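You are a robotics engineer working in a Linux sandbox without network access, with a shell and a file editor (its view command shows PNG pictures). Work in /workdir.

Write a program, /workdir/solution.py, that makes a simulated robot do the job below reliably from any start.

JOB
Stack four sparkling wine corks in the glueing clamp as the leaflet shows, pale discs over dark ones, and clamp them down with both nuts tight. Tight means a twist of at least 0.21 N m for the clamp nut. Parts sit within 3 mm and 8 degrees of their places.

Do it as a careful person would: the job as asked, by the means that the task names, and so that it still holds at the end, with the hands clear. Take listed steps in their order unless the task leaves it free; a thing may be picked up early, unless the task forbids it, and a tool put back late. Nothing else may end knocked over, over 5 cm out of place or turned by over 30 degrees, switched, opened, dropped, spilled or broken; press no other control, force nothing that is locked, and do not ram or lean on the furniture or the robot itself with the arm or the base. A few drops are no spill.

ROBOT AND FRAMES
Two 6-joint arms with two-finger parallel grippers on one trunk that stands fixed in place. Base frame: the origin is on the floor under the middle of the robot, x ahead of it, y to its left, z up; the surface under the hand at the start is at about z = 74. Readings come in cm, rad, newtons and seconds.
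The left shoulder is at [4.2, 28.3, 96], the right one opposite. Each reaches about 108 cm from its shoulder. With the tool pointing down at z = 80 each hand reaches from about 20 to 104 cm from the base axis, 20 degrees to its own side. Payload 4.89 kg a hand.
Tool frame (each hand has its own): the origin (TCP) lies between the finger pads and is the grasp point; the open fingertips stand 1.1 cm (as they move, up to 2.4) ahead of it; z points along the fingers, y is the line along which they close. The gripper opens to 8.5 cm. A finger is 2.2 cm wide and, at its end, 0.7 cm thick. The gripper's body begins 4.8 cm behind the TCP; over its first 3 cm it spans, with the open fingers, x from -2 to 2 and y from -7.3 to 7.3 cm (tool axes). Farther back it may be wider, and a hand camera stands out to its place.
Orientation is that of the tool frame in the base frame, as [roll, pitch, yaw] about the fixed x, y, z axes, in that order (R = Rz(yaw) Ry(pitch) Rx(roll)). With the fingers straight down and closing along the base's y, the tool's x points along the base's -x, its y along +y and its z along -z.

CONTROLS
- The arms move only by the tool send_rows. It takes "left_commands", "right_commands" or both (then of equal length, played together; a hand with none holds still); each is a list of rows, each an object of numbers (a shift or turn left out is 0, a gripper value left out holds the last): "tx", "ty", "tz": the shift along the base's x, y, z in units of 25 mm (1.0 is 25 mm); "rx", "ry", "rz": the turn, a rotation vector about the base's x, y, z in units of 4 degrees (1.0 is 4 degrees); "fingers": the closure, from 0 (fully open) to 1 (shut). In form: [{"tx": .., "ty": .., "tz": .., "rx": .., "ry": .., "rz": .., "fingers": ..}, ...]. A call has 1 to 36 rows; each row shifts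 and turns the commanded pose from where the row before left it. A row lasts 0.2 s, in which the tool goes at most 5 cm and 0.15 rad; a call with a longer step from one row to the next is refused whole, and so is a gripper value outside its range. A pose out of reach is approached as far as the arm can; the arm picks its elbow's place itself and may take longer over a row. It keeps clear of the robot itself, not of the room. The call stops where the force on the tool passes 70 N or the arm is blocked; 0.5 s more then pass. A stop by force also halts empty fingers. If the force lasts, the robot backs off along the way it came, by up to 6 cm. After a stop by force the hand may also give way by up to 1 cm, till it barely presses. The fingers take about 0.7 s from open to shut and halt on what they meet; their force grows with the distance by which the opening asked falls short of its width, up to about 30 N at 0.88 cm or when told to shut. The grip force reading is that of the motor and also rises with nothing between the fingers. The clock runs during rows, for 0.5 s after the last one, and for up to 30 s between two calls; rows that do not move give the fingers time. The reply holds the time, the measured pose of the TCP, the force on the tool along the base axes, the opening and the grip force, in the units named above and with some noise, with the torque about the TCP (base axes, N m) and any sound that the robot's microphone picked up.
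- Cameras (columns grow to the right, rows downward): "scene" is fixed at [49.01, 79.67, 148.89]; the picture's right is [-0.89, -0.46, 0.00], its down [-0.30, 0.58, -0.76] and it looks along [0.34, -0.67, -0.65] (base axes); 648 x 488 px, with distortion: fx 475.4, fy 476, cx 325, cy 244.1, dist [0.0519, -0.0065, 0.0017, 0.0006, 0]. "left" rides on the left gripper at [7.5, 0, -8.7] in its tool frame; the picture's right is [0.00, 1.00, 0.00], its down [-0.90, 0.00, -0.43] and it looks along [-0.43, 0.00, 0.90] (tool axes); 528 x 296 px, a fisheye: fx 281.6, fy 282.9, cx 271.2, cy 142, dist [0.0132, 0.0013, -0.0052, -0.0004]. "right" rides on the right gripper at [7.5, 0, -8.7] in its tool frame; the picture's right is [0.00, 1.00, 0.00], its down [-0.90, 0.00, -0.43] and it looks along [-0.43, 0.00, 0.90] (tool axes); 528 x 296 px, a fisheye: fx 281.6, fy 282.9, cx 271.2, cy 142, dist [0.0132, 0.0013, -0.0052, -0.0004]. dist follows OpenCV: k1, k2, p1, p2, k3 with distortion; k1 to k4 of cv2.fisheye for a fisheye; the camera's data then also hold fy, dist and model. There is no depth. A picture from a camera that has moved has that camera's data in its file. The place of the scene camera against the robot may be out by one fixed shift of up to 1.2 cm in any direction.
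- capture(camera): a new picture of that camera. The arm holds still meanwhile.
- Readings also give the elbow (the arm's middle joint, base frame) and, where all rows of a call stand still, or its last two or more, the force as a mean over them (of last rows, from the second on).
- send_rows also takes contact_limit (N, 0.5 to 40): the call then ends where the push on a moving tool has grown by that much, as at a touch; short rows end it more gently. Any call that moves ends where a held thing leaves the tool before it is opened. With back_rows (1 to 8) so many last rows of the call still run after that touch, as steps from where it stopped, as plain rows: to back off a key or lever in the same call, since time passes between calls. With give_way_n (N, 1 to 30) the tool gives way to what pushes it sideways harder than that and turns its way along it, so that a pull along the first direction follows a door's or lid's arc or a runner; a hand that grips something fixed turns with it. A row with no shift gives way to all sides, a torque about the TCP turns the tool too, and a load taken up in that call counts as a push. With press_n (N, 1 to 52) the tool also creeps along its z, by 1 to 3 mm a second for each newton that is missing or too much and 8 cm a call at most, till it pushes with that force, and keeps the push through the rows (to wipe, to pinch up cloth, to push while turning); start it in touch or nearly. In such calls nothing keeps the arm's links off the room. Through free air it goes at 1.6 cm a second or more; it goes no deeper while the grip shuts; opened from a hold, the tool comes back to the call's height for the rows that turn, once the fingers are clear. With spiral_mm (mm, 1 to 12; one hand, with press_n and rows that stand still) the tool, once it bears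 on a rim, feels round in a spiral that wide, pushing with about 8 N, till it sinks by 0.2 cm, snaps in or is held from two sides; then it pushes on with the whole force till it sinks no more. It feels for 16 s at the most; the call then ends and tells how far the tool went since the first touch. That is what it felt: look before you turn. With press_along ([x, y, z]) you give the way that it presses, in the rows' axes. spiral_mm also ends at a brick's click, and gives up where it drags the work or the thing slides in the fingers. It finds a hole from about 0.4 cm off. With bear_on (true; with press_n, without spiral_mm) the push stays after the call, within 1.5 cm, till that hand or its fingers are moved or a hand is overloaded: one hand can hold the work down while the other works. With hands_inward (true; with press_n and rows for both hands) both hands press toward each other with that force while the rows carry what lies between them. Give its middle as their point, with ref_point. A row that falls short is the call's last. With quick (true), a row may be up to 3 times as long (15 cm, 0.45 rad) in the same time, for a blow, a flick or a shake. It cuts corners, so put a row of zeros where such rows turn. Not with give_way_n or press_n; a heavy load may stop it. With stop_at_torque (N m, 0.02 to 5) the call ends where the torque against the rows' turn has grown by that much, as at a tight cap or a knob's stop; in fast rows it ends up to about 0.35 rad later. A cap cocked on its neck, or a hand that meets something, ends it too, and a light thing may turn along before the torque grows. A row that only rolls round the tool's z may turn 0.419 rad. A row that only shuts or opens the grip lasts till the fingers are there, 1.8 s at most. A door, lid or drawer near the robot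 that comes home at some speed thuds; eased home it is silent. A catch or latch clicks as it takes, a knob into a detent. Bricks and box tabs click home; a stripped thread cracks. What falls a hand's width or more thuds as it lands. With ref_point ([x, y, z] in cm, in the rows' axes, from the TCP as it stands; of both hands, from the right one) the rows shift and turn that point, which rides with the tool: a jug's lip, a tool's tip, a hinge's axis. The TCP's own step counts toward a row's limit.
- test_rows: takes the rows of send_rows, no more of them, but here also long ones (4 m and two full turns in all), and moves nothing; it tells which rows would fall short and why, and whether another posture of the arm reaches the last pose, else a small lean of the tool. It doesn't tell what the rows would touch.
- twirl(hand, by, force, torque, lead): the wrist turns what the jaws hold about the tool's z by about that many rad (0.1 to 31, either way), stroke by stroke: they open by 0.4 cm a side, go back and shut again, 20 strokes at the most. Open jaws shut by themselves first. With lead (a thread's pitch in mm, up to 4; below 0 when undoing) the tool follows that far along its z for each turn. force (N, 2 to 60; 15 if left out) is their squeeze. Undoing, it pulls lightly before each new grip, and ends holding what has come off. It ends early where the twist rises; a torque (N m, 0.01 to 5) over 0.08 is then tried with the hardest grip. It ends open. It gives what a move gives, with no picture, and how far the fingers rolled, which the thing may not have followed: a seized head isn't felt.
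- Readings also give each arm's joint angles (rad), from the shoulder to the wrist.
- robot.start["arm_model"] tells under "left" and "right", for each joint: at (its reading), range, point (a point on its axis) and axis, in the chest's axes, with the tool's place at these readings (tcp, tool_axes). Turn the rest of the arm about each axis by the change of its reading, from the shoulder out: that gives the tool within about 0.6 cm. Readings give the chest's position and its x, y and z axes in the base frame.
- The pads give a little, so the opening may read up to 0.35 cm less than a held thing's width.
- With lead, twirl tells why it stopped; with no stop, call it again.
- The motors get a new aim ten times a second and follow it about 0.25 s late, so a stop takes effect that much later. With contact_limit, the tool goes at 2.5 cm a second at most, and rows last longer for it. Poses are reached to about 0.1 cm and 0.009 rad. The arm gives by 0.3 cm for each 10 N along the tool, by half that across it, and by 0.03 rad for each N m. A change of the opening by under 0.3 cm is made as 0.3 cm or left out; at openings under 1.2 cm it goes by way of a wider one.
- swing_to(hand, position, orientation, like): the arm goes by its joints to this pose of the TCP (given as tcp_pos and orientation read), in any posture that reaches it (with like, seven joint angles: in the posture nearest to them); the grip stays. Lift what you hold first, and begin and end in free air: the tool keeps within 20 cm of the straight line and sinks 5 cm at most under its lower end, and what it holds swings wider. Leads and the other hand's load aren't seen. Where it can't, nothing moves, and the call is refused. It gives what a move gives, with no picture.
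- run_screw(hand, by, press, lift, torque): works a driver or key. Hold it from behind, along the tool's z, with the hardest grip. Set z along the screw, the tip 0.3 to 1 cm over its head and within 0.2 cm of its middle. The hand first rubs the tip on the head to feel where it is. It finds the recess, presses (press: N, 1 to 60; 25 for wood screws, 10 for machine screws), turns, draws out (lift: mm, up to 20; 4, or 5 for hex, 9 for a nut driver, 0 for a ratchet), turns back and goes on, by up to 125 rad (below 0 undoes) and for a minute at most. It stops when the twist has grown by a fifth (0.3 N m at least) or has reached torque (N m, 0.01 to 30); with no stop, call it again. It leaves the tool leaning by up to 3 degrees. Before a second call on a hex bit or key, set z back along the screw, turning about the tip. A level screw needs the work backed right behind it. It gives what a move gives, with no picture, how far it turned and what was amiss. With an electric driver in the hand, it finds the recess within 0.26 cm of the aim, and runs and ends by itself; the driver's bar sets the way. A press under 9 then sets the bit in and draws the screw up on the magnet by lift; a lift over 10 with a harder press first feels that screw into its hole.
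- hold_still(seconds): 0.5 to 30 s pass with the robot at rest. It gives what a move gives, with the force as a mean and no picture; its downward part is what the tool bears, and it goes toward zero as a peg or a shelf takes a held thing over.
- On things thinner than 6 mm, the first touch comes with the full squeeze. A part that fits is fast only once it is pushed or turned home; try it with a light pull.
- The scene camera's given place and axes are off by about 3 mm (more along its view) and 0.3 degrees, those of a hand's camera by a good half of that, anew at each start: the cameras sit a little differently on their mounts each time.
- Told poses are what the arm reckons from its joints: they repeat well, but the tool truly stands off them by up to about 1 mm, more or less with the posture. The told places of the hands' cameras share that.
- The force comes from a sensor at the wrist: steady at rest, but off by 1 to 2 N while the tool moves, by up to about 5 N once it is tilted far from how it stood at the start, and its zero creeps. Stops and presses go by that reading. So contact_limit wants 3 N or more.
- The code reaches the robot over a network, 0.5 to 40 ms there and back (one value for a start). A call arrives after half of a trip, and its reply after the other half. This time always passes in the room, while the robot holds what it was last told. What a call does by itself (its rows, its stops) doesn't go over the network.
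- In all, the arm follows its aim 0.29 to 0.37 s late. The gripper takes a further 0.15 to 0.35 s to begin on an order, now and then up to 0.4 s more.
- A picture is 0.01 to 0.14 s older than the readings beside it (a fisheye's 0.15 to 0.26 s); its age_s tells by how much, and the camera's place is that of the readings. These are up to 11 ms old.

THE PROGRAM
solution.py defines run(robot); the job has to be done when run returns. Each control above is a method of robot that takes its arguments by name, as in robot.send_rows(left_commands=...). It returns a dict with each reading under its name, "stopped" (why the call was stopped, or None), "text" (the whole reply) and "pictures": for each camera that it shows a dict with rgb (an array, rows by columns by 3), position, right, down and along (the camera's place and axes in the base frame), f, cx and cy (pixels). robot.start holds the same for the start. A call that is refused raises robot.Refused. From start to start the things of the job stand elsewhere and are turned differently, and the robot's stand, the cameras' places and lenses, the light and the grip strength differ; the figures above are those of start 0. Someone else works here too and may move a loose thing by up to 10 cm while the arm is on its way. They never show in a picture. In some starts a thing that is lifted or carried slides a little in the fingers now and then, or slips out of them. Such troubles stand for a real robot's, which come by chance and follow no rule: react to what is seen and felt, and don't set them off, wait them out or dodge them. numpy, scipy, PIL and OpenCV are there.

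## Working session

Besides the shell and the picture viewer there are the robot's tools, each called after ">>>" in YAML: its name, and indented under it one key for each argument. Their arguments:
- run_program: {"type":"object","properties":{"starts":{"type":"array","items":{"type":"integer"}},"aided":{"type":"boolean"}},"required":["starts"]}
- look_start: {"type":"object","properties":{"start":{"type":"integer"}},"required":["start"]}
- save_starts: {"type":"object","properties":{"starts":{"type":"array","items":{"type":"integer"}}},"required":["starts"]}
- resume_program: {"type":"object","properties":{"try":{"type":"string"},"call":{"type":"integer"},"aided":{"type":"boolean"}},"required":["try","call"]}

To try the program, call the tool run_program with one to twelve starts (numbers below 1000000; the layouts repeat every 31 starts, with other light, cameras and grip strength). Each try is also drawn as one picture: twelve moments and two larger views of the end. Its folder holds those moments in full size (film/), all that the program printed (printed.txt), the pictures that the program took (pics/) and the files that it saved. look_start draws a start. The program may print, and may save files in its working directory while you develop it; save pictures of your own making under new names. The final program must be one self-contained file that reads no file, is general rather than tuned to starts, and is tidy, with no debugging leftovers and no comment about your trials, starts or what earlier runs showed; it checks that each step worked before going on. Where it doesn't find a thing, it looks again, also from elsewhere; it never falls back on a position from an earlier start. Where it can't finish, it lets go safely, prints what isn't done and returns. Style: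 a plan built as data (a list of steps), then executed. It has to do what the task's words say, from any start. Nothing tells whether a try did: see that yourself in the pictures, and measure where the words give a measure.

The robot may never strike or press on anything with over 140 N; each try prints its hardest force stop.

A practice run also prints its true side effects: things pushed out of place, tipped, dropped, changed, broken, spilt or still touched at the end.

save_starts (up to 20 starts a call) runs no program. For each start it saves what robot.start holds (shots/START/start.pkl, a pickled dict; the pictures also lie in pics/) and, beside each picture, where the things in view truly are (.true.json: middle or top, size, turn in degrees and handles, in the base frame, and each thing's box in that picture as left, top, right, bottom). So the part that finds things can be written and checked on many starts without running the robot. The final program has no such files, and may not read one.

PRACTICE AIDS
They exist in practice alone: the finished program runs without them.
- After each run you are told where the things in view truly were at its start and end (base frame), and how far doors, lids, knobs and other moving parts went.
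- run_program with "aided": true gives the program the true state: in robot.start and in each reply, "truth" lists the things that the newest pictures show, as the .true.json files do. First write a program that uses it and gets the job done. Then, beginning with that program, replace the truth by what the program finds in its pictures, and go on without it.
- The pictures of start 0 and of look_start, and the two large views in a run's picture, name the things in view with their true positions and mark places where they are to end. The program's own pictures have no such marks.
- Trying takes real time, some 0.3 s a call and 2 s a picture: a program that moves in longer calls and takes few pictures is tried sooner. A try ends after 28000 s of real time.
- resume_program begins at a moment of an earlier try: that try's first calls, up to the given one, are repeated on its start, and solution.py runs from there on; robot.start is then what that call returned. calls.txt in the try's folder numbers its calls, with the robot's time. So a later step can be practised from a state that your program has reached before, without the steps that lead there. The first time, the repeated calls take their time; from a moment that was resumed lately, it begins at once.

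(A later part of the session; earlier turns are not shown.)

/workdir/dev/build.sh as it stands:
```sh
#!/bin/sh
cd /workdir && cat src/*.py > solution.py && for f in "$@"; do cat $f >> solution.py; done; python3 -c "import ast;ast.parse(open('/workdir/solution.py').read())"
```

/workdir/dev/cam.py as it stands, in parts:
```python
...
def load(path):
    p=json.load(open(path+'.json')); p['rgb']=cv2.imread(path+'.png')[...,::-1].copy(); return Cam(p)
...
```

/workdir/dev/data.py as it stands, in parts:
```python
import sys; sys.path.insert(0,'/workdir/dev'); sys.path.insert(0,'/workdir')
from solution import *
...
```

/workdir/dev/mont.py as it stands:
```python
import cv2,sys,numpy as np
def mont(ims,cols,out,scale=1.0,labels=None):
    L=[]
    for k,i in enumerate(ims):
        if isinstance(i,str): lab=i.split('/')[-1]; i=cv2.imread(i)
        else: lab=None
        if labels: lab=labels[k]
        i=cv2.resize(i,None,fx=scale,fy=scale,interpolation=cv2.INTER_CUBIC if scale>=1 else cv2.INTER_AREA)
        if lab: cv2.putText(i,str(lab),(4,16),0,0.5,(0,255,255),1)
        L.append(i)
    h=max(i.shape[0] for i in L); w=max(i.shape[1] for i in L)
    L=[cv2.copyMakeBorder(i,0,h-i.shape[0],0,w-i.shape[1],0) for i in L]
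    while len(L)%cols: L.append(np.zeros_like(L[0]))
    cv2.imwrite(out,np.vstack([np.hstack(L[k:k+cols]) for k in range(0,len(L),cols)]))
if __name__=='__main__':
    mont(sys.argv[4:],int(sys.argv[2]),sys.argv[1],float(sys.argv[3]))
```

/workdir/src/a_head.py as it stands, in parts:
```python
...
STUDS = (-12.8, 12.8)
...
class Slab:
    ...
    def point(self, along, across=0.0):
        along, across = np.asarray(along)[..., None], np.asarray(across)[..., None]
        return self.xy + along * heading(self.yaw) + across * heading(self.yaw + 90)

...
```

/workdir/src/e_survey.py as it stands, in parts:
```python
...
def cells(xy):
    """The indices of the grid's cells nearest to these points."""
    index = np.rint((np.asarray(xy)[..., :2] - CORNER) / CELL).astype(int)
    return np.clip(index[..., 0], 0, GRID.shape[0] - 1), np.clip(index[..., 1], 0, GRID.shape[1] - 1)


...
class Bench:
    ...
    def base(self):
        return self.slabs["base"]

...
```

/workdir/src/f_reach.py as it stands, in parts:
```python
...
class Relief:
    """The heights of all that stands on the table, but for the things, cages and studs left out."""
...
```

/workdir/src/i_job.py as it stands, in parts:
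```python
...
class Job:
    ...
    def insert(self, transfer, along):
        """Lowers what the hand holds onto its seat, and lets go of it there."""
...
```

```bash
cd /workdir && for r in runs/020_start*; do echo "== $r: $(tail -1 $r/printed.txt | cut -c1-80)"; grep -B1 "TROUBLE" $r/log.txt | grep -v "^--" | grep -v "base is not where" | grep -v "NOTE slab" | cut -c1-230 | head -8; done
```

```text
== runs/020_start13: calls 456 clock 866.8 shots 142
NOTE part nut 0.68 0.0 0.76 [-0.11  0.01]
TROUBLE the nut is not where it should be
  #406 shot 120 right look<survey<recover<perform
TROUBLE no loose nut is to be seen
  #422 shot 127 right look<survey<recover<perform
TROUBLE no loose nut is to be seen
  #438 shot 134 right look<survey<recover<perform
TROUBLE no loose nut is to be seen
== runs/020_start14: calls 295 clock 593.1 shots 96
NOTE part body 0.15 0.68 0.08 [-0.93 -0.96]
TROUBLE the body is not where it should be
== runs/020_start15: calls 240 clock 482.7 shots 77
== runs/020_start16: calls 305 clock 653.4 shots 86
  #276 t607.8 l move<release<install<perform 3r  [88.25, 13.24, 85.15] y90.5 l-1.4 F[-0.7, 0.2, 0.4] w2.6
TROUBLE the left hand did not arrive: it fell short
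  #297 t645.3 l move<travel<go<take 15r  [65.9, -31.67, 83.88] y-85.3 l19.1 F[-1.9, 0.3, -0.6] w2.55
TROUBLE the left hand did not arrive: it fell short
  #299 t647.3 l move<lift<let_go<recover 4r  [65.89, -31.63, 83.98] y-85.3 l19.0 F[-1.6, 0.1, -0.6] w3.67
TROUBLE the left hand did not arrive: it fell short
  #301 t649.3 l move<lift<let_go<recover 4r  [65.9, -31.62, 83.98] y-85.3 l19.0 F[-1.7, 0.1, -0.7] w4.76
TROUBLE the left hand did not arrive: it fell short
== runs/020_start19: calls 372 clock 775.3 shots 113
  #272 t589.8 l move<release<install<perform 3r  [83.92, 15.17, 85.17] y101.2 l-1.0 F[-0.2, -0.5, -0.7] w2.61
TROUBLE the left hand did not arrive: it fell short
  #296 t632.8 l grip<hold<take<fetch 1r  [68.52, -27.32, 78.31] y-80.0 l9.8 F[-0.6, -0.5, 0.7] w0.0
TROUBLE the fingers did not shut on the pad
  #320 t677.5 l grip<hold<take<fetch 1r  [68.38, -27.36, 78.3] y-80.1 l10.3 F[-1.0, -0.5, 1.8] w0.0
TROUBLE the fingers did not shut on the pad
  #344 t721.8 l grip<hold<take<fetch 1r  [73.71, -18.59, 78.3] y-80.0 l9.7 F[-0.8, -0.8, 0.2] w0.0
TROUBLE the fingers did not shut on the pad
== runs/020_start2: calls 320 clock 692.9 shots 104
  #64 t143.7 r move<release<bring_within_reach<perform 4r  [84.05, 2.9, 88.54] y-6.7 l30.2 F[-0.8, 0.2, -0.2] w1.84
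TROUBLE the right hand did not arrive: it fell short
  #96 t216.1 l work_in<install<perform<perform_ 3r press_n=8.0 press_along=[0.0, 0.0, -1.0] spiral_mm=3.5 [89.25, 23.07, 84.31] y-100.8 l-0.1 F[0.3, 0.7, 0.2] w0.0 STOP stopped in row 3 (left hand): the held thing left the tool; 
TROUBLE the part slipped out of the fingers
NOTE spiral 5.77 [-0.66  0.12]
TROUBLE the body does not go in
NOTE spiral 5.8 [-0.65  0.1 ]
TROUBLE the body does not go in
== runs/020_start23: calls 100 clock 278.1 shots 43
STEP bring the clamp within reach call 34
TROUBLE there is no room to bring the clamp within reach
  #50 shot 21 right look<survey<recover<perform
TROUBLE there is no room to bring the clamp within reach
  #66 shot 28 right look<survey<recover<perform
TROUBLE there is no room to bring the clamp within reach
  #82 shot 35 right look<survey<recover<perform
TROUBLE there is no room to bring the clamp within reach
== runs/020_start26: calls 523 clock 1034.9 shots 161
  #404 t807.5 r move<take<fetch<install 4r  [92.71, -21.69, 83.51] y-89.8 l-9.8 F[-0.6, -0.2, -0.5] w0.0 STOP stopped in row 4 (right hand): the held thing left the tool;
TROUBLE the part slipped out of the fingers
  #429 t852.0 r move<take<fetch<install 4r  [92.23, -21.64, 82.8] y-90.0 l-10.3 F[-0.2, 0.0, -0.5] w0.92
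TROUBLE the right hand did not arrive: it fell short
  #457 t901.7 r move<take<fetch<install 4r  [91.12, -20.78, 82.81] y89.6 l9.8 F[-0.3, -0.3, -0.7] w0.97
TROUBLE the right hand did not arrive: it fell short
  #485 t951.4 r move<take<fetch<install 4r  [90.22, -21.29, 82.83] y90.2 l10.0 F[-0.3, -0.6, -0.6] w0.97
TROUBLE the right hand did not arrive: it fell short
== runs/020_start27: calls 480 clock 1305.8 shots 117
== runs/020_start29: calls 100 clock 298.1 shots 43
STEP bring the clamp within reach call 34
TROUBLE there is no room to bring the clamp within reach
  #50 shot 21 right look<survey<recover<perform
TROUBLE there is no room to bring the clamp within reach
  #66 shot 28 right look<survey<recover<perform
TROUBLE there is no room to bring the clamp within reach
  #82 shot 35 right look<survey<recover<perform
TROUBLE there is no room to bring the clamp within reach
== runs/020_start7: calls 480 clock 982.9 shots 143
== runs/020_start8: calls 453 clock 854.5 shots 145
STEP lay the bar on the pads call 385
TROUBLE the bar is out of reach
  #403 shot 123 right look<survey<recover<perform
TROUBLE the bar is out of reach
  #419 shot 130 right look<survey<recover<perform
TROUBLE the bar is out of reach
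  #435 shot 137 right look<survey<recover<perform
TROUBLE the bar is out of reach
```

```bash
cd /workdir && grep -l "left the tool" runs/*/log.txt runs/*/printed.txt runs/*/calls.txt 2>/dev/null; grep -h "left the tool" runs/*/calls.txt | head -20; head -30 runs/020_start26/calls.txt | cut -c1-200
```

```text
runs/015_start2/log.txt
runs/015_start3/log.txt
runs/015_start5/log.txt
runs/015_start6/log.txt
runs/015_start7/log.txt
runs/016_start7/log.txt
runs/020_start2/log.txt
runs/020_start26/log.txt
runs/004_start0/printed.txt
runs/015_start2/printed.txt
runs/015_start3/printed.txt
runs/015_start5/printed.txt
runs/015_start6/printed.txt
runs/015_start7/printed.txt
runs/016_start6/printed.txt
runs/016_start7/printed.txt
1 1.6 s send_rows
2 4.4 s send_rows
3 4.4 s capture
4 6.4 s send_rows
5 6.5 s capture
6 8.7 s send_rows
7 8.7 s capture
8 10.5 s send_rows
9 10.5 s capture
10 13.9 s send_rows
11 16.7 s send_rows
12 16.8 s capture
13 18.8 s send_rows
14 18.8 s capture
15 20.6 s send_rows
16 20.6 s capture
17 32.6 s send_rows
18 36.4 s send_rows
19 36.5 s capture
20 40.6 s send_rows
21 40.7 s capture
22 44.9 s send_rows
23 44.9 s capture
24 47.5 s send_rows
25 47.5 s capture
26 51.0 s send_rows
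27 55.2 s send_rows
28 55.2 s capture
29 59.4 s send_rows
30 59.5 s capture
```

```bash
cd /workdir && echo; grep -n -B12 -A3 "left the tool" runs/020_start2/log.txt | cut -c1-250; echo; grep -n -B14 -A3 "the nut is not where" runs/020_start13/log.txt | cut -c1-220 | head -40; echo; grep -n -B8 "did not arrive" runs/020_start16/log.txt | cut -c1-200 | head -36
```

```text
103-NOTE slab base 1 0.96 [88.23 15.04] 80.22 [-0.01  0.01]
104-  #88 t192.1 l move<travel<go<take 17r  [89.28, 51.76, 84.16] y-100.2 l-0.1 F[-0.1, -0.2, 0.6] w4.11
105-  #89 shot 28 left look<part_below<take<fetch
106-NOTE part body 0.27 1.0 0.47 [ 1.21 -0.96]
107-  #90 t196.3 l feel<take<fetch<install 17r contact_limit=6.0 [90.51, 50.82, 78.15] y-99.8 l-0.0 F[0.1, -0.1, -0.2] w4.11
108-  #91 t197.6 l grip<hold<take<fetch 1r  [90.51, 50.82, 78.16] y-99.8 l-0.0 F[0.4, -0.2, 0.3] w2.79
109-  #92 t199.2 l move<take<fetch<install 4r  [90.5, 50.79, 84.1] y-99.8 l-0.0 F[0.1, 0.0, -0.1] w2.79
110-  #93 t202.8 l move<travel<go<install 14r  [89.58, 23.26, 86.32] y-99.8 l-0.0 F[0.1, 0.0, 0.7] w2.79
111-  #94 shot 29 left look<base_below<install<perform
112-NOTE slab base 2 0.88 [88.21 15.03] 80.37 [-0.02 -0.01]
113-  #95 t204.6 l feel<install<perform<perform_ 18r contact_limit=6.0 [89.67, 23.35, 84.82] y-99.8 l-0.0 F[0.3, 0.0, 1.5] w2.75 STOP stopped in row 7 (left hand): the force on the tool changed 
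114-NOTE short 5.69
115:  #96 t216.1 l work_in<install<perform<perform_ 3r press_n=8.0 press_along=[0.0, 0.0, -1.0] spiral_mm=3.5 [89.25, 23.07, 84.31] y-100.8 l-0.1 F[0.3, 0.7, 0.2] w0.0 STOP stopped in row 3 (left hand): the held thing left the tool; 
116-TROUBLE the part slipped out of the fingers
117-  #97 t217.4 l grip<let_go<recover<perform 1r  [89.26, 23.02, 84.37] y-100.8 l-0.3 F[0.6, 1.8, 0.5] w1.09
118-  #98 t218.9 l move<lift<let_go<recover 4r  [89.21, 23.0, 91.36] y-100.8 l-0.1 F[0.2, 0.5, 0.0] w1.09

510-  #380 t757.6 l feel<take<fetch<install 15r contact_limit=6.0 [110.34, 35.28, 76.63] y-9.8 l47.1 F[-0.9, 1.5, -1.4] w4.13
511-  #381 t759.0 l grip<hold<take<fetch 1r  [110.34, 35.28, 76.63] y-9.8 l47.1 F[-0.9, 1.6, -1.3] w3.04
512-  #382 t760.4 l move<take<fetch<install 4r  [110.21, 35.31, 82.64] y-10.2 l46.9 F[0.2, 1.4, -2.8] w3.04
513-  #383 t764.9 l move<travel<go<install 19r  [81.58, -2.52, 88.94] y-10.0 l47.2 F[-0.3, 1.8, -3.0] w3.04
514-  #384 shot 112 left look<base_below<install<perform
515-NOTE slab base 2 0.3 [83.21  9.95] 90.03 [ 0.01 -0.03]
516-  #385 t766.8 l feel<install<perform<perform_ 5r contact_limit=6.0 [81.61, -2.58, 87.34] y-10.1 l47.1 F[-0.2, 1.5, -2.8] w3.04 STOP stopped in row 5 (left hand): the force on the tool changed 
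517-NOTE short 0.35
518-  #386 t773.7 l work_in<install<perform<perform_ 3r press_n=8.0 press_along=[0.0, 0.0, -1.0] spiral_mm=3.5 [81.62, -2.6, 86.98] y-10.2 l48.9 F[-0.4, 1.1, -1.9] w2.94 STOP stopped in row 3 (left hand): it sank and bea
519-NOTE spiral -0.03 [-0.02  0.1 ]
520-  #387 t774.9 l grip<release<install<perform 1r  [81.62, -2.6, 86.98] y-10.2 l48.9 F[-0.2, 1.0, -2.5] w4.06
521-  #388 t776.1 l move<release<install<perform 3r  [81.64, -2.58, 88.97] y-10.3 l48.6 F[-0.1, 1.3, -2.4] w4.06
522-  #389 shot 113 left look<part_below<install<perform
523-NOTE part nut 0.68 0.0 0.76 [-0.11  0.01]
524:TROUBLE the nut is not where it should be
525-  #390 t777.2 l grip<let_go<recover<perform 1r  [81.64, -2.58, 88.97] y-10.3 l48.6 F[0.1, 1.4, -2.2] w5.15
526-  #391 t778.4 l move<lift<let_go<recover 3r  [81.6, -2.57, 91.15] y-10.2 l48.8 F[0.6, 1.0, -2.3] w5.15
527-  #392 t782.1 l move<travel<go<survey 15r  [69.96, 45.96, 97.05] y-0.0 l0.1 F[0.1, 0.3, -0.2] w8.51

364-  #272 shot 77 left look<base_below<install<perform
365-NOTE slab base 2 0.63 [88.8   4.84] 90.39 [ 0.03 -0.03]
366-  #273 t586.2 l feel<install<perform<perform_ 6r contact_limit=6.0 [88.74, 13.33, 84.03] y90.3 l0.1 F[-0.8, 1.6, 0.5] w1.51 STOP stopped in row 6 (left hand): the force on the tool changed 
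367-NOTE short 0.49
368-  #274 t604.4 l work_in<install<perform<perform_ 3r press_n=8.0 press_along=[0.0, 0.0, -1.0] spiral_mm=3.5 [88.45, 13.38, 83.26] y90.5 l-1.1 F[2.8, 1.9, 8.2] w1.51
369-NOTE spiral -0.29 [0.13 0.29]
370-  #275 t606.6 l grip<release<install<perform 1r  [88.43, 13.4, 83.38] y90.5 l-1.1 F[0.5, -0.4, 0.1] w2.6
371-  #276 t607.8 l move<release<install<perform 3r  [88.25, 13.24, 85.15] y90.5 l-1.4 F[-0.7, 0.2, 0.4] w2.6
372:TROUBLE the left hand did not arrive: it fell short
--
387-  #291 shot 83 right look<survey<recover<perform
388-  #292 t630.4 r move<travel<go<survey 6r  [70.02, -21.99, 97.03] y0.1 l0.1 F[0.2, 0.1, -0.3] w8.51
389-  #293 shot 84 right look<survey<recover<perform
390-  #294 t638.1 r move<travel<go<sight 7r  [51.99, -25.97, 101.93] y-0.3 l-0.1 F[0.2, 0.1, -0.5] w8.51
391-  #295 t642.0 l move<travel<go<sight 16r  [85.41, 4.98, 88.78] y0.2 l-0.2 F[-0.3, 0.1, 0.0] w8.51
392-  #296 shot 85 left look<sight<sight_base<fetch
393-NOTE slab base 1 0.94 [88.74  4.88] 90.28 [ 0.09 -0.01]
394-  #297 t645.3 l move<travel<go<take 15r  [65.9, -31.67, 83.88] y-85.3 l19.1 F[-1.9, 0.3, -0.6] w2.55
395:TROUBLE the left hand did not arrive: it fell short
396-  #298 t646.5 l grip<let_go<recover<perform 1r  [65.98, -31.62, 83.9] y-85.3 l19.0 F[-1.9, 0.1, -0.8] w3.67
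397-  #299 t647.3 l move<lift<let_go<recover 4r  [65.89, -31.63, 83.98] y-85.3 l19.0 F[-1.6, 0.1, -0.6] w3.67
398:TROUBLE the left hand did not arrive: it fell short
399-  #300 t648.5 l grip<let_go<recover<perform 1r  [65.9, -31.62, 83.98] y-85.3 l19.0 F[-1.8, 0.0, -0.8] w4.76
400-  #301 t649.3 l move<lift<let_go<recover 4r  [65.9, -31.62, 83.98] y-85.3 l19.0 F[-1.7, 0.1, -0.7] w4.76
401:TROUBLE the left hand did not arrive: it fell short
402-  #302 t650.5 l grip<let_go<recover<perform 1r  [65.9, -31.62, 83.98] y-85.3 l19.0 F[-1.9, 0.3, -0.7] w5.88
403-  #303 t651.4 l move<lift<let_go<recover 4r  [65.9, -31.62, 83.98] y-85.3 l19.0 F[-1.7, 0.1, -0.7] w5.88
404:TROUBLE the left hand did not arrive: it fell short
405-  #304 t652.6 l grip<let_go 1r  [65.9, -31.62, 83.98] y-85.3 l19.0 F[-1.7, 0.1, -0.7] w6.97
406-  #305 t653.4 l move<lift<let_go 4r  [65.9, -31.62, 83.98] y-85.3 l19.0 F[-1.7, 0.1, -0.6] w6.97
407:TROUBLE the left hand did not arrive: it fell short
```

```bash
cd /workdir && cat tmp/e11.py; cat dev/xlib.py | head -50
```

```text
def note(*a): pass
def run(robot):
    robot=Spy(robot); robot.start=dict(robot.start); robot.start.setdefault('arm_model',{s:{'point':[[6,y,0]]} for s,y in(('left',42),('right',-42))})
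    h=Hand(robot,'left',dict(robot.start)); base=Slab('base',np.array([77.9,15.17]),88.62)
    def show(t):
        b=[x for x in robot.truth if x['name']=='clamp base'] if robot.truth else []
        print(t,np.array(base.local(h.pose.p[:2]))-[2.8,0],round(h.pose.p[2],2),'F',h.reading('contact_force')-f0,'y%.1f l%.1f'%(h.pose.yaw,h.pose.lean),(h.readings['stopped'] or '')[:40],b and (b[0]['centre'][:2],b[0]['yaw']))
    for mode in 'DABC':
        for off in((0.2,0),(-0.2,0),(0,0.25)):
            g=Pose(at_height(base.point(2.8+off[0],off[1]),79.2),88.62)
            h.move(h.pose.at(86.4),g.at(88),g.at(86.4)); f0=h.reading('contact_force')
            rows=lambda:h.rows(h.pose.way_to(g,.4))
            if mode=='A': h.send(rows(),contact_limit=16)
            if mode=='B': h.send(rows(),give_way_n=3,contact_limit=16)
            if mode in'CD':
                h.send(rows(),contact_limit=6)
                if mode=='C':
                    show('  first'); h.send([STILL]*3,press_n=9,spiral_mm=3,press_along=[0,0,-1])
                    print('  ',[l for l in h.readings['text'].split('\n') if not l.startswith(('left','right','chest','clock'))])
            show(f'{mode}{off}')
    h.move(h.pose.at(86.4))

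import pickle
np.set_printoptions(precision=2,suppress=True,linewidth=200)
class X:
    def __init__(s,robot):
        s.r=robot; s.last=robot.start; s.shots=[]; s.yaw={}
        for h in('left','right'): s.yaw[h]=wrap(bearing(s.R(h)[:,1])-90)
    def p(s,h): return np.array(s.last[h+'_tcp_pos'])
    def R(s,h): return Rotation.from_euler('xyz',s.last[h+'_orientation']).as_matrix()
    def pose(s,h):
        R=s.R(h); yaw=s.yaw[h]+wrap(bearing(R[:,1])-90-s.yaw[h]); s.yaw[h]=yaw
        return Pose(s.p(h),yaw,math.degrees(math.atan2(R[:2,2]@heading(yaw),-R[2,2])))
    def rows(s,h,goals,step=4.0,rstep=7.5):
        cur=s.pose(h); p,R=s.p(h),s.R(h); rows=[]
        for g in goals:
            n=max(1,math.ceil(np.linalg.norm(g.p-cur.p)/step),math.ceil(math.hypot(g.yaw-cur.yaw,g.lean-cur.lean)/rstep))
            for i in range(1,n+1):
                q=cur.toward(g,i/n); w=Rotation.from_matrix(q.axes@R.T).as_rotvec(degrees=True)/4
                rows.append(dict(zip(['tx','ty','tz','rx','ry','rz'],map(float,[*((q.p-p)/2.5),*w])))); p,R=q.p,q.axes
            cur=g
        return rows
    def send(s,h,rows,**k):
        for i in range(0,len(rows),30):
            s.last=s.r.send_rows(**{h+'_commands':rows[i:i+30]},**k); s.pose(h)
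            if s.last['stopped']: print('   STOP',s.last['stopped']); break
        return s.last
    def go(s,h,*goals,step=4.0,hold=1,tag=None,w=None,**k):
        rows=s.rows(h,goals,step)+[{} for _ in range(hold)]
        if w is not None: rows[0]['fingers']=1-w/8.5
        s.send(h,rows,**k)
        if not s.last['stopped']: s.yaw[h]=goals[-1].yaw
        if tag: s.show(h,tag,goals[-1])
    def grip(s,h,w,tag=None):
        s.send(h,[dict(fingers=float(np.clip(1-w/8.5,0,1)))])
        if tag: s.show(h,tag)
    def show(s,h,t='',g=None):
        L=s.last
        e='' if g is None else f"err {s.p(h)-g.p} {np.round(Rotation.from_matrix(s.R(h)@g.axes.T).as_rotvec()*1000)}"
        print(t,'t',L['clock'],L[h+'_tcp_pos'],e,'F',L[h+'_contact_force'],'T',L[h+'_torque'],'w',L[h+'_grip_width'],L[h+'_gripper_force'])
    def shot(s,c,name=''):
        r=s.r.capture(camera=c)
        p=dict(r['pictures'][c]); p['name']=name; p['cam']=c; p['truth']=r.get('truth')
        if c!='scene': p['tcp']=s.p(c); p['R']=s.R(c); p['w']=s.last[c+'_grip_width']
        s.shots.append(p); pickle.dump(s.shots,open('shots.pkl','wb'))
        return p
def things(truth,name):
    T=truth['things'] if isinstance(truth,dict) else truth
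    return [t for t in T if t['name']==name]
```

```bash
cd /workdir && cat > tmp/e12.py <<'EOF'

def note(*a): pass
def run(robot):
    print(robot.start['text'])
    print('arm_model' in robot.start)
    for name,row in (('up',dict(tz=1)),('up small',dict(tz=.3)),('in',dict(tx=-1)),('out',dict(tx=1)),('left',dict(ty=1)),('right',dict(ty=-1))):
        print(name, robot.test_rows(left_commands=[row,row])['text'])
EOF
sh dev/build.sh dev/spy.py tmp/e12.py; python3 - <<'EOF'
import pickle,numpy as np
s=pickle.load(open('/workdir/shots/16/start.pkl','rb'))
np.set_printoptions(precision=2,suppress=True)
for side in('left','right'):
    m=s['arm_model'][side]
    for k,v in m.items(): print(side,k,np.round(np.array(v,float),2).tolist())
EOF
```

```text
left at [0.17, 0.38, 0.0, 1.41, 1.8, 1.57, 0.17]
left range [[-2.97, 2.97], [-1.66, 1.95], [0.0, 0.0], [0.03, 2.86], [-1.15, 4.76], [-2.97, 2.97], [-3.05, 3.05]]
left point [[6.0, 42.0, 0.0], [3.61, 28.41, 0.0], [3.61, 28.41, 0.0], [21.53, 38.56, 39.42], [59.16, 31.93, 30.67], [56.96, 19.42, 30.67], [66.82, 17.7, 20.68]]
left axis [[0.0, 0.0, -1.0], [0.17, 0.98, 0.0], [0.0, 0.0, 0.0], [0.17, 0.98, 0.0], [-0.17, -0.98, 0.0], [0.98, -0.17, 0.0], [-0.0, -0.0, 1.0]]
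left slides [0.0, 0.0, 0.0, 0.0, 0.0, 0.0, 0.0]
left tcp [66.83, 17.72, 6.48]
left tool_axes [[-1.0, 0.0, -0.0], [0.0, 1.0, 0.0], [0.0, 0.0, -1.0]]
right at [-0.06, 0.0, 0.0, 1.96, 1.96, 1.57, -0.06]
right range [[-2.97, 2.97], [-1.66, 1.95], [0.0, 0.0], [0.03, 2.86], [-1.15, 4.76], [-2.97, 2.97], [-3.05, 3.05]]
right point [[6.0, -42.0, 0.0], [6.79, -28.22, 0.0], [6.79, -28.22, 0.0], [6.12, -41.31, 42.5], [42.37, -43.39, 27.72], [43.1, -30.71, 27.72], [53.08, -31.29, 17.72]]
right axis [[0.0, 0.0, 1.0], [0.06, 1.0, 0.0], [0.0, 0.0, 0.0], [0.06, 1.0, 0.0], [-0.06, -1.0, 0.0], [-1.0, 0.06, -0.0], [0.0, 0.0, -1.0]]
right slides [0.0, 0.0, 0.0, 0.0, 0.0, 0.0, 0.0]
right tcp [53.09, -31.28, 3.51]
right tool_axes [[-1.0, 0.0, -0.0], [0.0, 1.0, 0.0], [0.0, 0.0, -1.0]]
```

>>> resume_program:
  try: "020_start16"
  call: 297
  aided: true

```text
start 16: the program ran to its end; ended at 645 s after 6 calls; force stops 0; side effects: none; picture: runs/021_start16/film.png
truly, at the start (base frame, cm): clamp base middle [96.9, 9.7, 79.5], turned 100.0 degrees; cork body middle [78.9, 38.7, 76.2], turned -74.0 degrees; dark cork disc middle [78.2, -13.6, 76.1], turned -81.0 degrees; pale cork disc middle [71.9, -14.6, 76.1], turned -81.0 degrees; press pad middle [78.7, 8.8, 75.2], turned -143.0 degrees; cork body middle [76.9, 45.6, 76.2], turned -74.0 degrees; dark cork disc middle [79.1, -19.1, 76.1], turned -81.0 degrees; pale cork disc middle [72.8, -20.1, 76.1], turned -81.0 degrees; press pad middle [91.4, -34.5, 75.2], turned 69.0 degrees; cork body middle [72.3, 36.9, 76.2], turned -74.0 degrees; dark cork disc middle [80.1, -24.6, 76.1], turned -81.0 degrees; pale cork disc middle [73.7, -25.7, 76.1], turned -81.0 degrees; press pad middle [92.4, -18.8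, 75.2], turned -165.0 degrees; cork body middle [70.4, 43.8, 76.2], turned -74.0 degrees; dark cork disc middle [81.0, -30.1, 76.1], turned -81.0 degrees; pale cork disc middle [74.7, -31.2, 76.1], turned -81.0 degrees
truly, at the end (base frame, cm): clamp base middle [88.6, 4.8, 79.5], turned 90.0 degrees; cork body middle [88.6, 2.0, 77.2], turned -74.0 degrees; dark cork disc middle [88.6, 13.2, 79.3], turned -78.0 degrees; pale cork disc middle [88.5, 13.2, 79.9], turned -79.0 degrees; press pad middle [88.5, 13.2, 81.4], turned -140.0 degrees; cork body middle [88.5, 13.2, 77.2], turned -72.0 degrees; dark cork disc middle [88.6, 7.6, 79.3], turned -121.0 degrees; pale cork disc middle [88.6, 7.6, 79.9], turned -78.0 degrees; press pad middle [91.4, -34.5, 75.2], turned 69.0 degrees; cork body middle [88.6, -3.6, 77.2], turned -72.0 degrees; dark cork disc middle [88.6, -3.6, 79.3], turned -80.0 degrees; pale cork disc middle [88.6, 2.0, 79.9], turned -90.0 degrees; press pad middle [92.4, -18.8, 75.2], turned -165.0 degrees; cork body middle [88.6, 7.6, 77.2], turned -72.0 degrees; dark cork disc middle [88.6, 2.0, 79.3], turned -170.0 degrees; pale cork disc middle [88.6, -3.6, 79.9], turned 31.0 degrees
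clock: 645.3
left_tcp_pos: [65.92, -31.64, 83.87]
left_orientation: [3.14, 0.333, 1.653]
left_contact_force: [-1.9, 0.3, -0.6]
left_torque: [-0.05, -0.25, 0.11]
left_grip_width: 2.55
left_gripper_force: 0.0
left_joint angles: [0.686, 1.182, 0.0, 0.586, 2.005, 1.335, -0.775]
left_elbow: [35.99, 16.6, 112.1]
left hand out of reach, approached as far as the arm can: row 13 (row 13: the arm would meet the other arm; short by 2.7 cm and 0.087 rad)
right_tcp_pos: [52.0, -26.01, 101.92]
right_orientation: [-3.138, -0.002, 3.136]
right_contact_force: [0.0, 0.3, -0.4]
right_torque: [-0.06, 0.0, -0.01]
right_grip_width: 8.51
right_gripper_force: 0.0
right_joint angles: [0.058, -0.007, 0.0, 1.897, 1.888, 1.574, 0.065]
right_elbow: [5.71, -41.32, 138.51]
left joints allow a turn about the tool's z of: [2.269, -3.84]
chest position: [0.0, -0.01, 96.01]
chest axes: [[1.0, -0.0001, 0.0], [0.0001, 1.0, 0.0], [0.0, 0.0, 1.0]]
True
up left hand would fall short: row 1, 2 (row 1: the arm would meet the other arm; short by 2.4 cm and 0.0 rad; no clear posture reaches the last pose from here; it does with the tool turned by [-0.262, -0.017, 0.0] rad about the base axes)
up small left hand would fall short: row 1, 2 (row 1: the arm would meet the other arm; short by 0.7 cm and 0.0 rad; no clear posture reaches the last pose from here; it does with the tool turned by [-0.175, -0.192, 0.052] rad about the base axes)
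in left hand would fall short: row 1, 2 (row 1: the arm would meet the other arm; short by 2.5 cm and 0.0 rad; no clear posture reaches the last pose from here; it does with the tool turned by [-0.262, -0.017, 0.0] rad about the base axes)
out every row is in reach
left every row is in reach
right left hand would fall short: row 1, 2 (row 1: the arm would meet the other arm; short by 2.4 cm and 0.0 rad; no clear posture reaches the last pose from here; it does with the tool turned by [-0.524, -0.035, 0.0] rad about the base axes)
```

```bash
cd /workdir
cat dev/tsurvey.py | sed -n 1,31p; python3 - <<'EOF'
import sys; sys.path.insert(0,'/workdir/dev')
from data import *
def plot(b,s=3):
    h=Relief(b).heights; im=np.clip((h-74)*20,0,255).astype('u1'); im=cv2.applyColorMap(np.where(h>74,np.maximum(im,60),0).astype('u1'),cv2.COLORMAP_TURBO)
    im=cv2.resize(im,None,fx=s/2,fy=s/2,interpolation=cv2.INTER_NEAREST)
    for t in list(b.parts)+list(b.slabs.values()):
        i,j=cells(t.xy); cv2.putText(im,t.kind[:3],(int(j*s/2)-8,int(i*s/2)),0,.35,(255,255,255))
    for x in range(60,121,10): cv2.putText(im,str(x),(0,int((x-52)*4*s/2)),0,.35,(255,255,255))
    for y in range(-50,71,10): cv2.putText(im,str(y),(int((y+62)*4*s/2),10),0,.35,(255,255,255))
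    return im
ims=[]
for i in (23,29):
    b=pickle.load(open(f'/workdir/tmp/bench{i}.pkl','rb')); ims.append(plot(b)); print(i,b.base.xy,b.base.yaw,b.base.point(STUDS),b.rim)
cv2.imwrite('/workdir/tmp/p.png',np.vstack(ims))
EOF
```

```text
import sys; sys.path.insert(0,'dev')
from data import *
def picture(b,views):
    im=np.ascontiguousarray(np.clip(chart(views,74.8),0,255).astype('u1')[...,::-1])
    im[b.fixed>100]//=2
    px=lambda xy:tuple(int(a) for a in cells(xy))[::-1]
    for s in b.slabs.values():
        c=s.point(np.array([1,1,-1,-1])*s.size[0]/2,np.array([1,-1,-1,1])*s.size[1]/2)
        cv2.polylines(im,[np.array([px(q) for q in c])],True,(0,0,255))
    col={'body':(0,0,0),'dark disc':(0,0,255),'pale disc':(255,0,0),'pad':(0,160,0),'nut':(255,0,255)}
    for p in b.parts: cv2.circle(im,px(p.xy),9,col[p.kind],1)
    cv2.rectangle(im,px(b.rim[0]),px(b.rim[1]),(0,255,255))
    return np.ascontiguousarray(im[::-1,::-1])
if __name__=='__main__':
  ims=[]; ST={}
  for run in sys.argv[1:]:
    i=int(run.split('start')[1])%31; views=[hv(s) for s in shots(run)[:6]]
    t=time.time(); b=Bench(); b.survey(views)
    T=json.load(open(f'shots/{i}/pics/000_scene.true.json'))['things']
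    e=[min([distance(p.xy,q.xy) for q in b.loose(p.kind)] or [99]) for p in tparts(T)]
    tb=[t for t in T if t['name']=='clamp base'][0]
    ch={id(p) for p in b.parts}
    rej=sorted([(round(float(m),2),p.kind) for m,p in b.debug if all(distance(p.xy,q.xy)>2.5 for q in b.parts)])[::-1][:2]
    rival=min([m-m2 for m,p in b.debug if id(p) in ch for m2,q in b.debug if q.kind!=p.kind and distance(p.xy,q.xy)<2.5]+[9])
    for p in b.parts:
        near=best_views(views,p.p,3); face=p.p+at_height(circle(.95,16),RIMS[p.kind][0][1])
        w,g,_=max(tuple(np.median(tints(v.colours(face)[0]),axis=1)) for v in near); ST.setdefault(p.kind,[]).append((w,g,w-g))
    print(i,f'{time.time()-t:.1f}s',len(b.slabs),len(b.parts),'err',round(max(e),2),'base',b.base.xy-tb['centre'][:2],round(wrap(b.base.yaw-tb['yaw'],180),1),'min',round(min(m for m,p in b.debug if id(p) in ch),2),'rival',round(rival,2),rej,b.rim.ravel())
    ims.append(picture(b,views)); pickle.dump(b,open(f'tmp/bench{i}.pkl','wb'))
  mont(ims,4,'tmp/a.png',0.72)
  for k in ST: print(k,np.percentile(ST[k],[0,50,100],axis=0).T.ravel())
23 [88.6  14.11] 142.1767612282171 [[98.71  6.26]
 [78.49 21.96]] [[ 60.25 -49.5 ]
 [104.    68.75]]
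29 [86.15 20.52] 170.17968864584697 [[98.77 18.34]
 [73.54 22.71]] [[ 60.25 -49.25]
 [108.25  68.75]]
```

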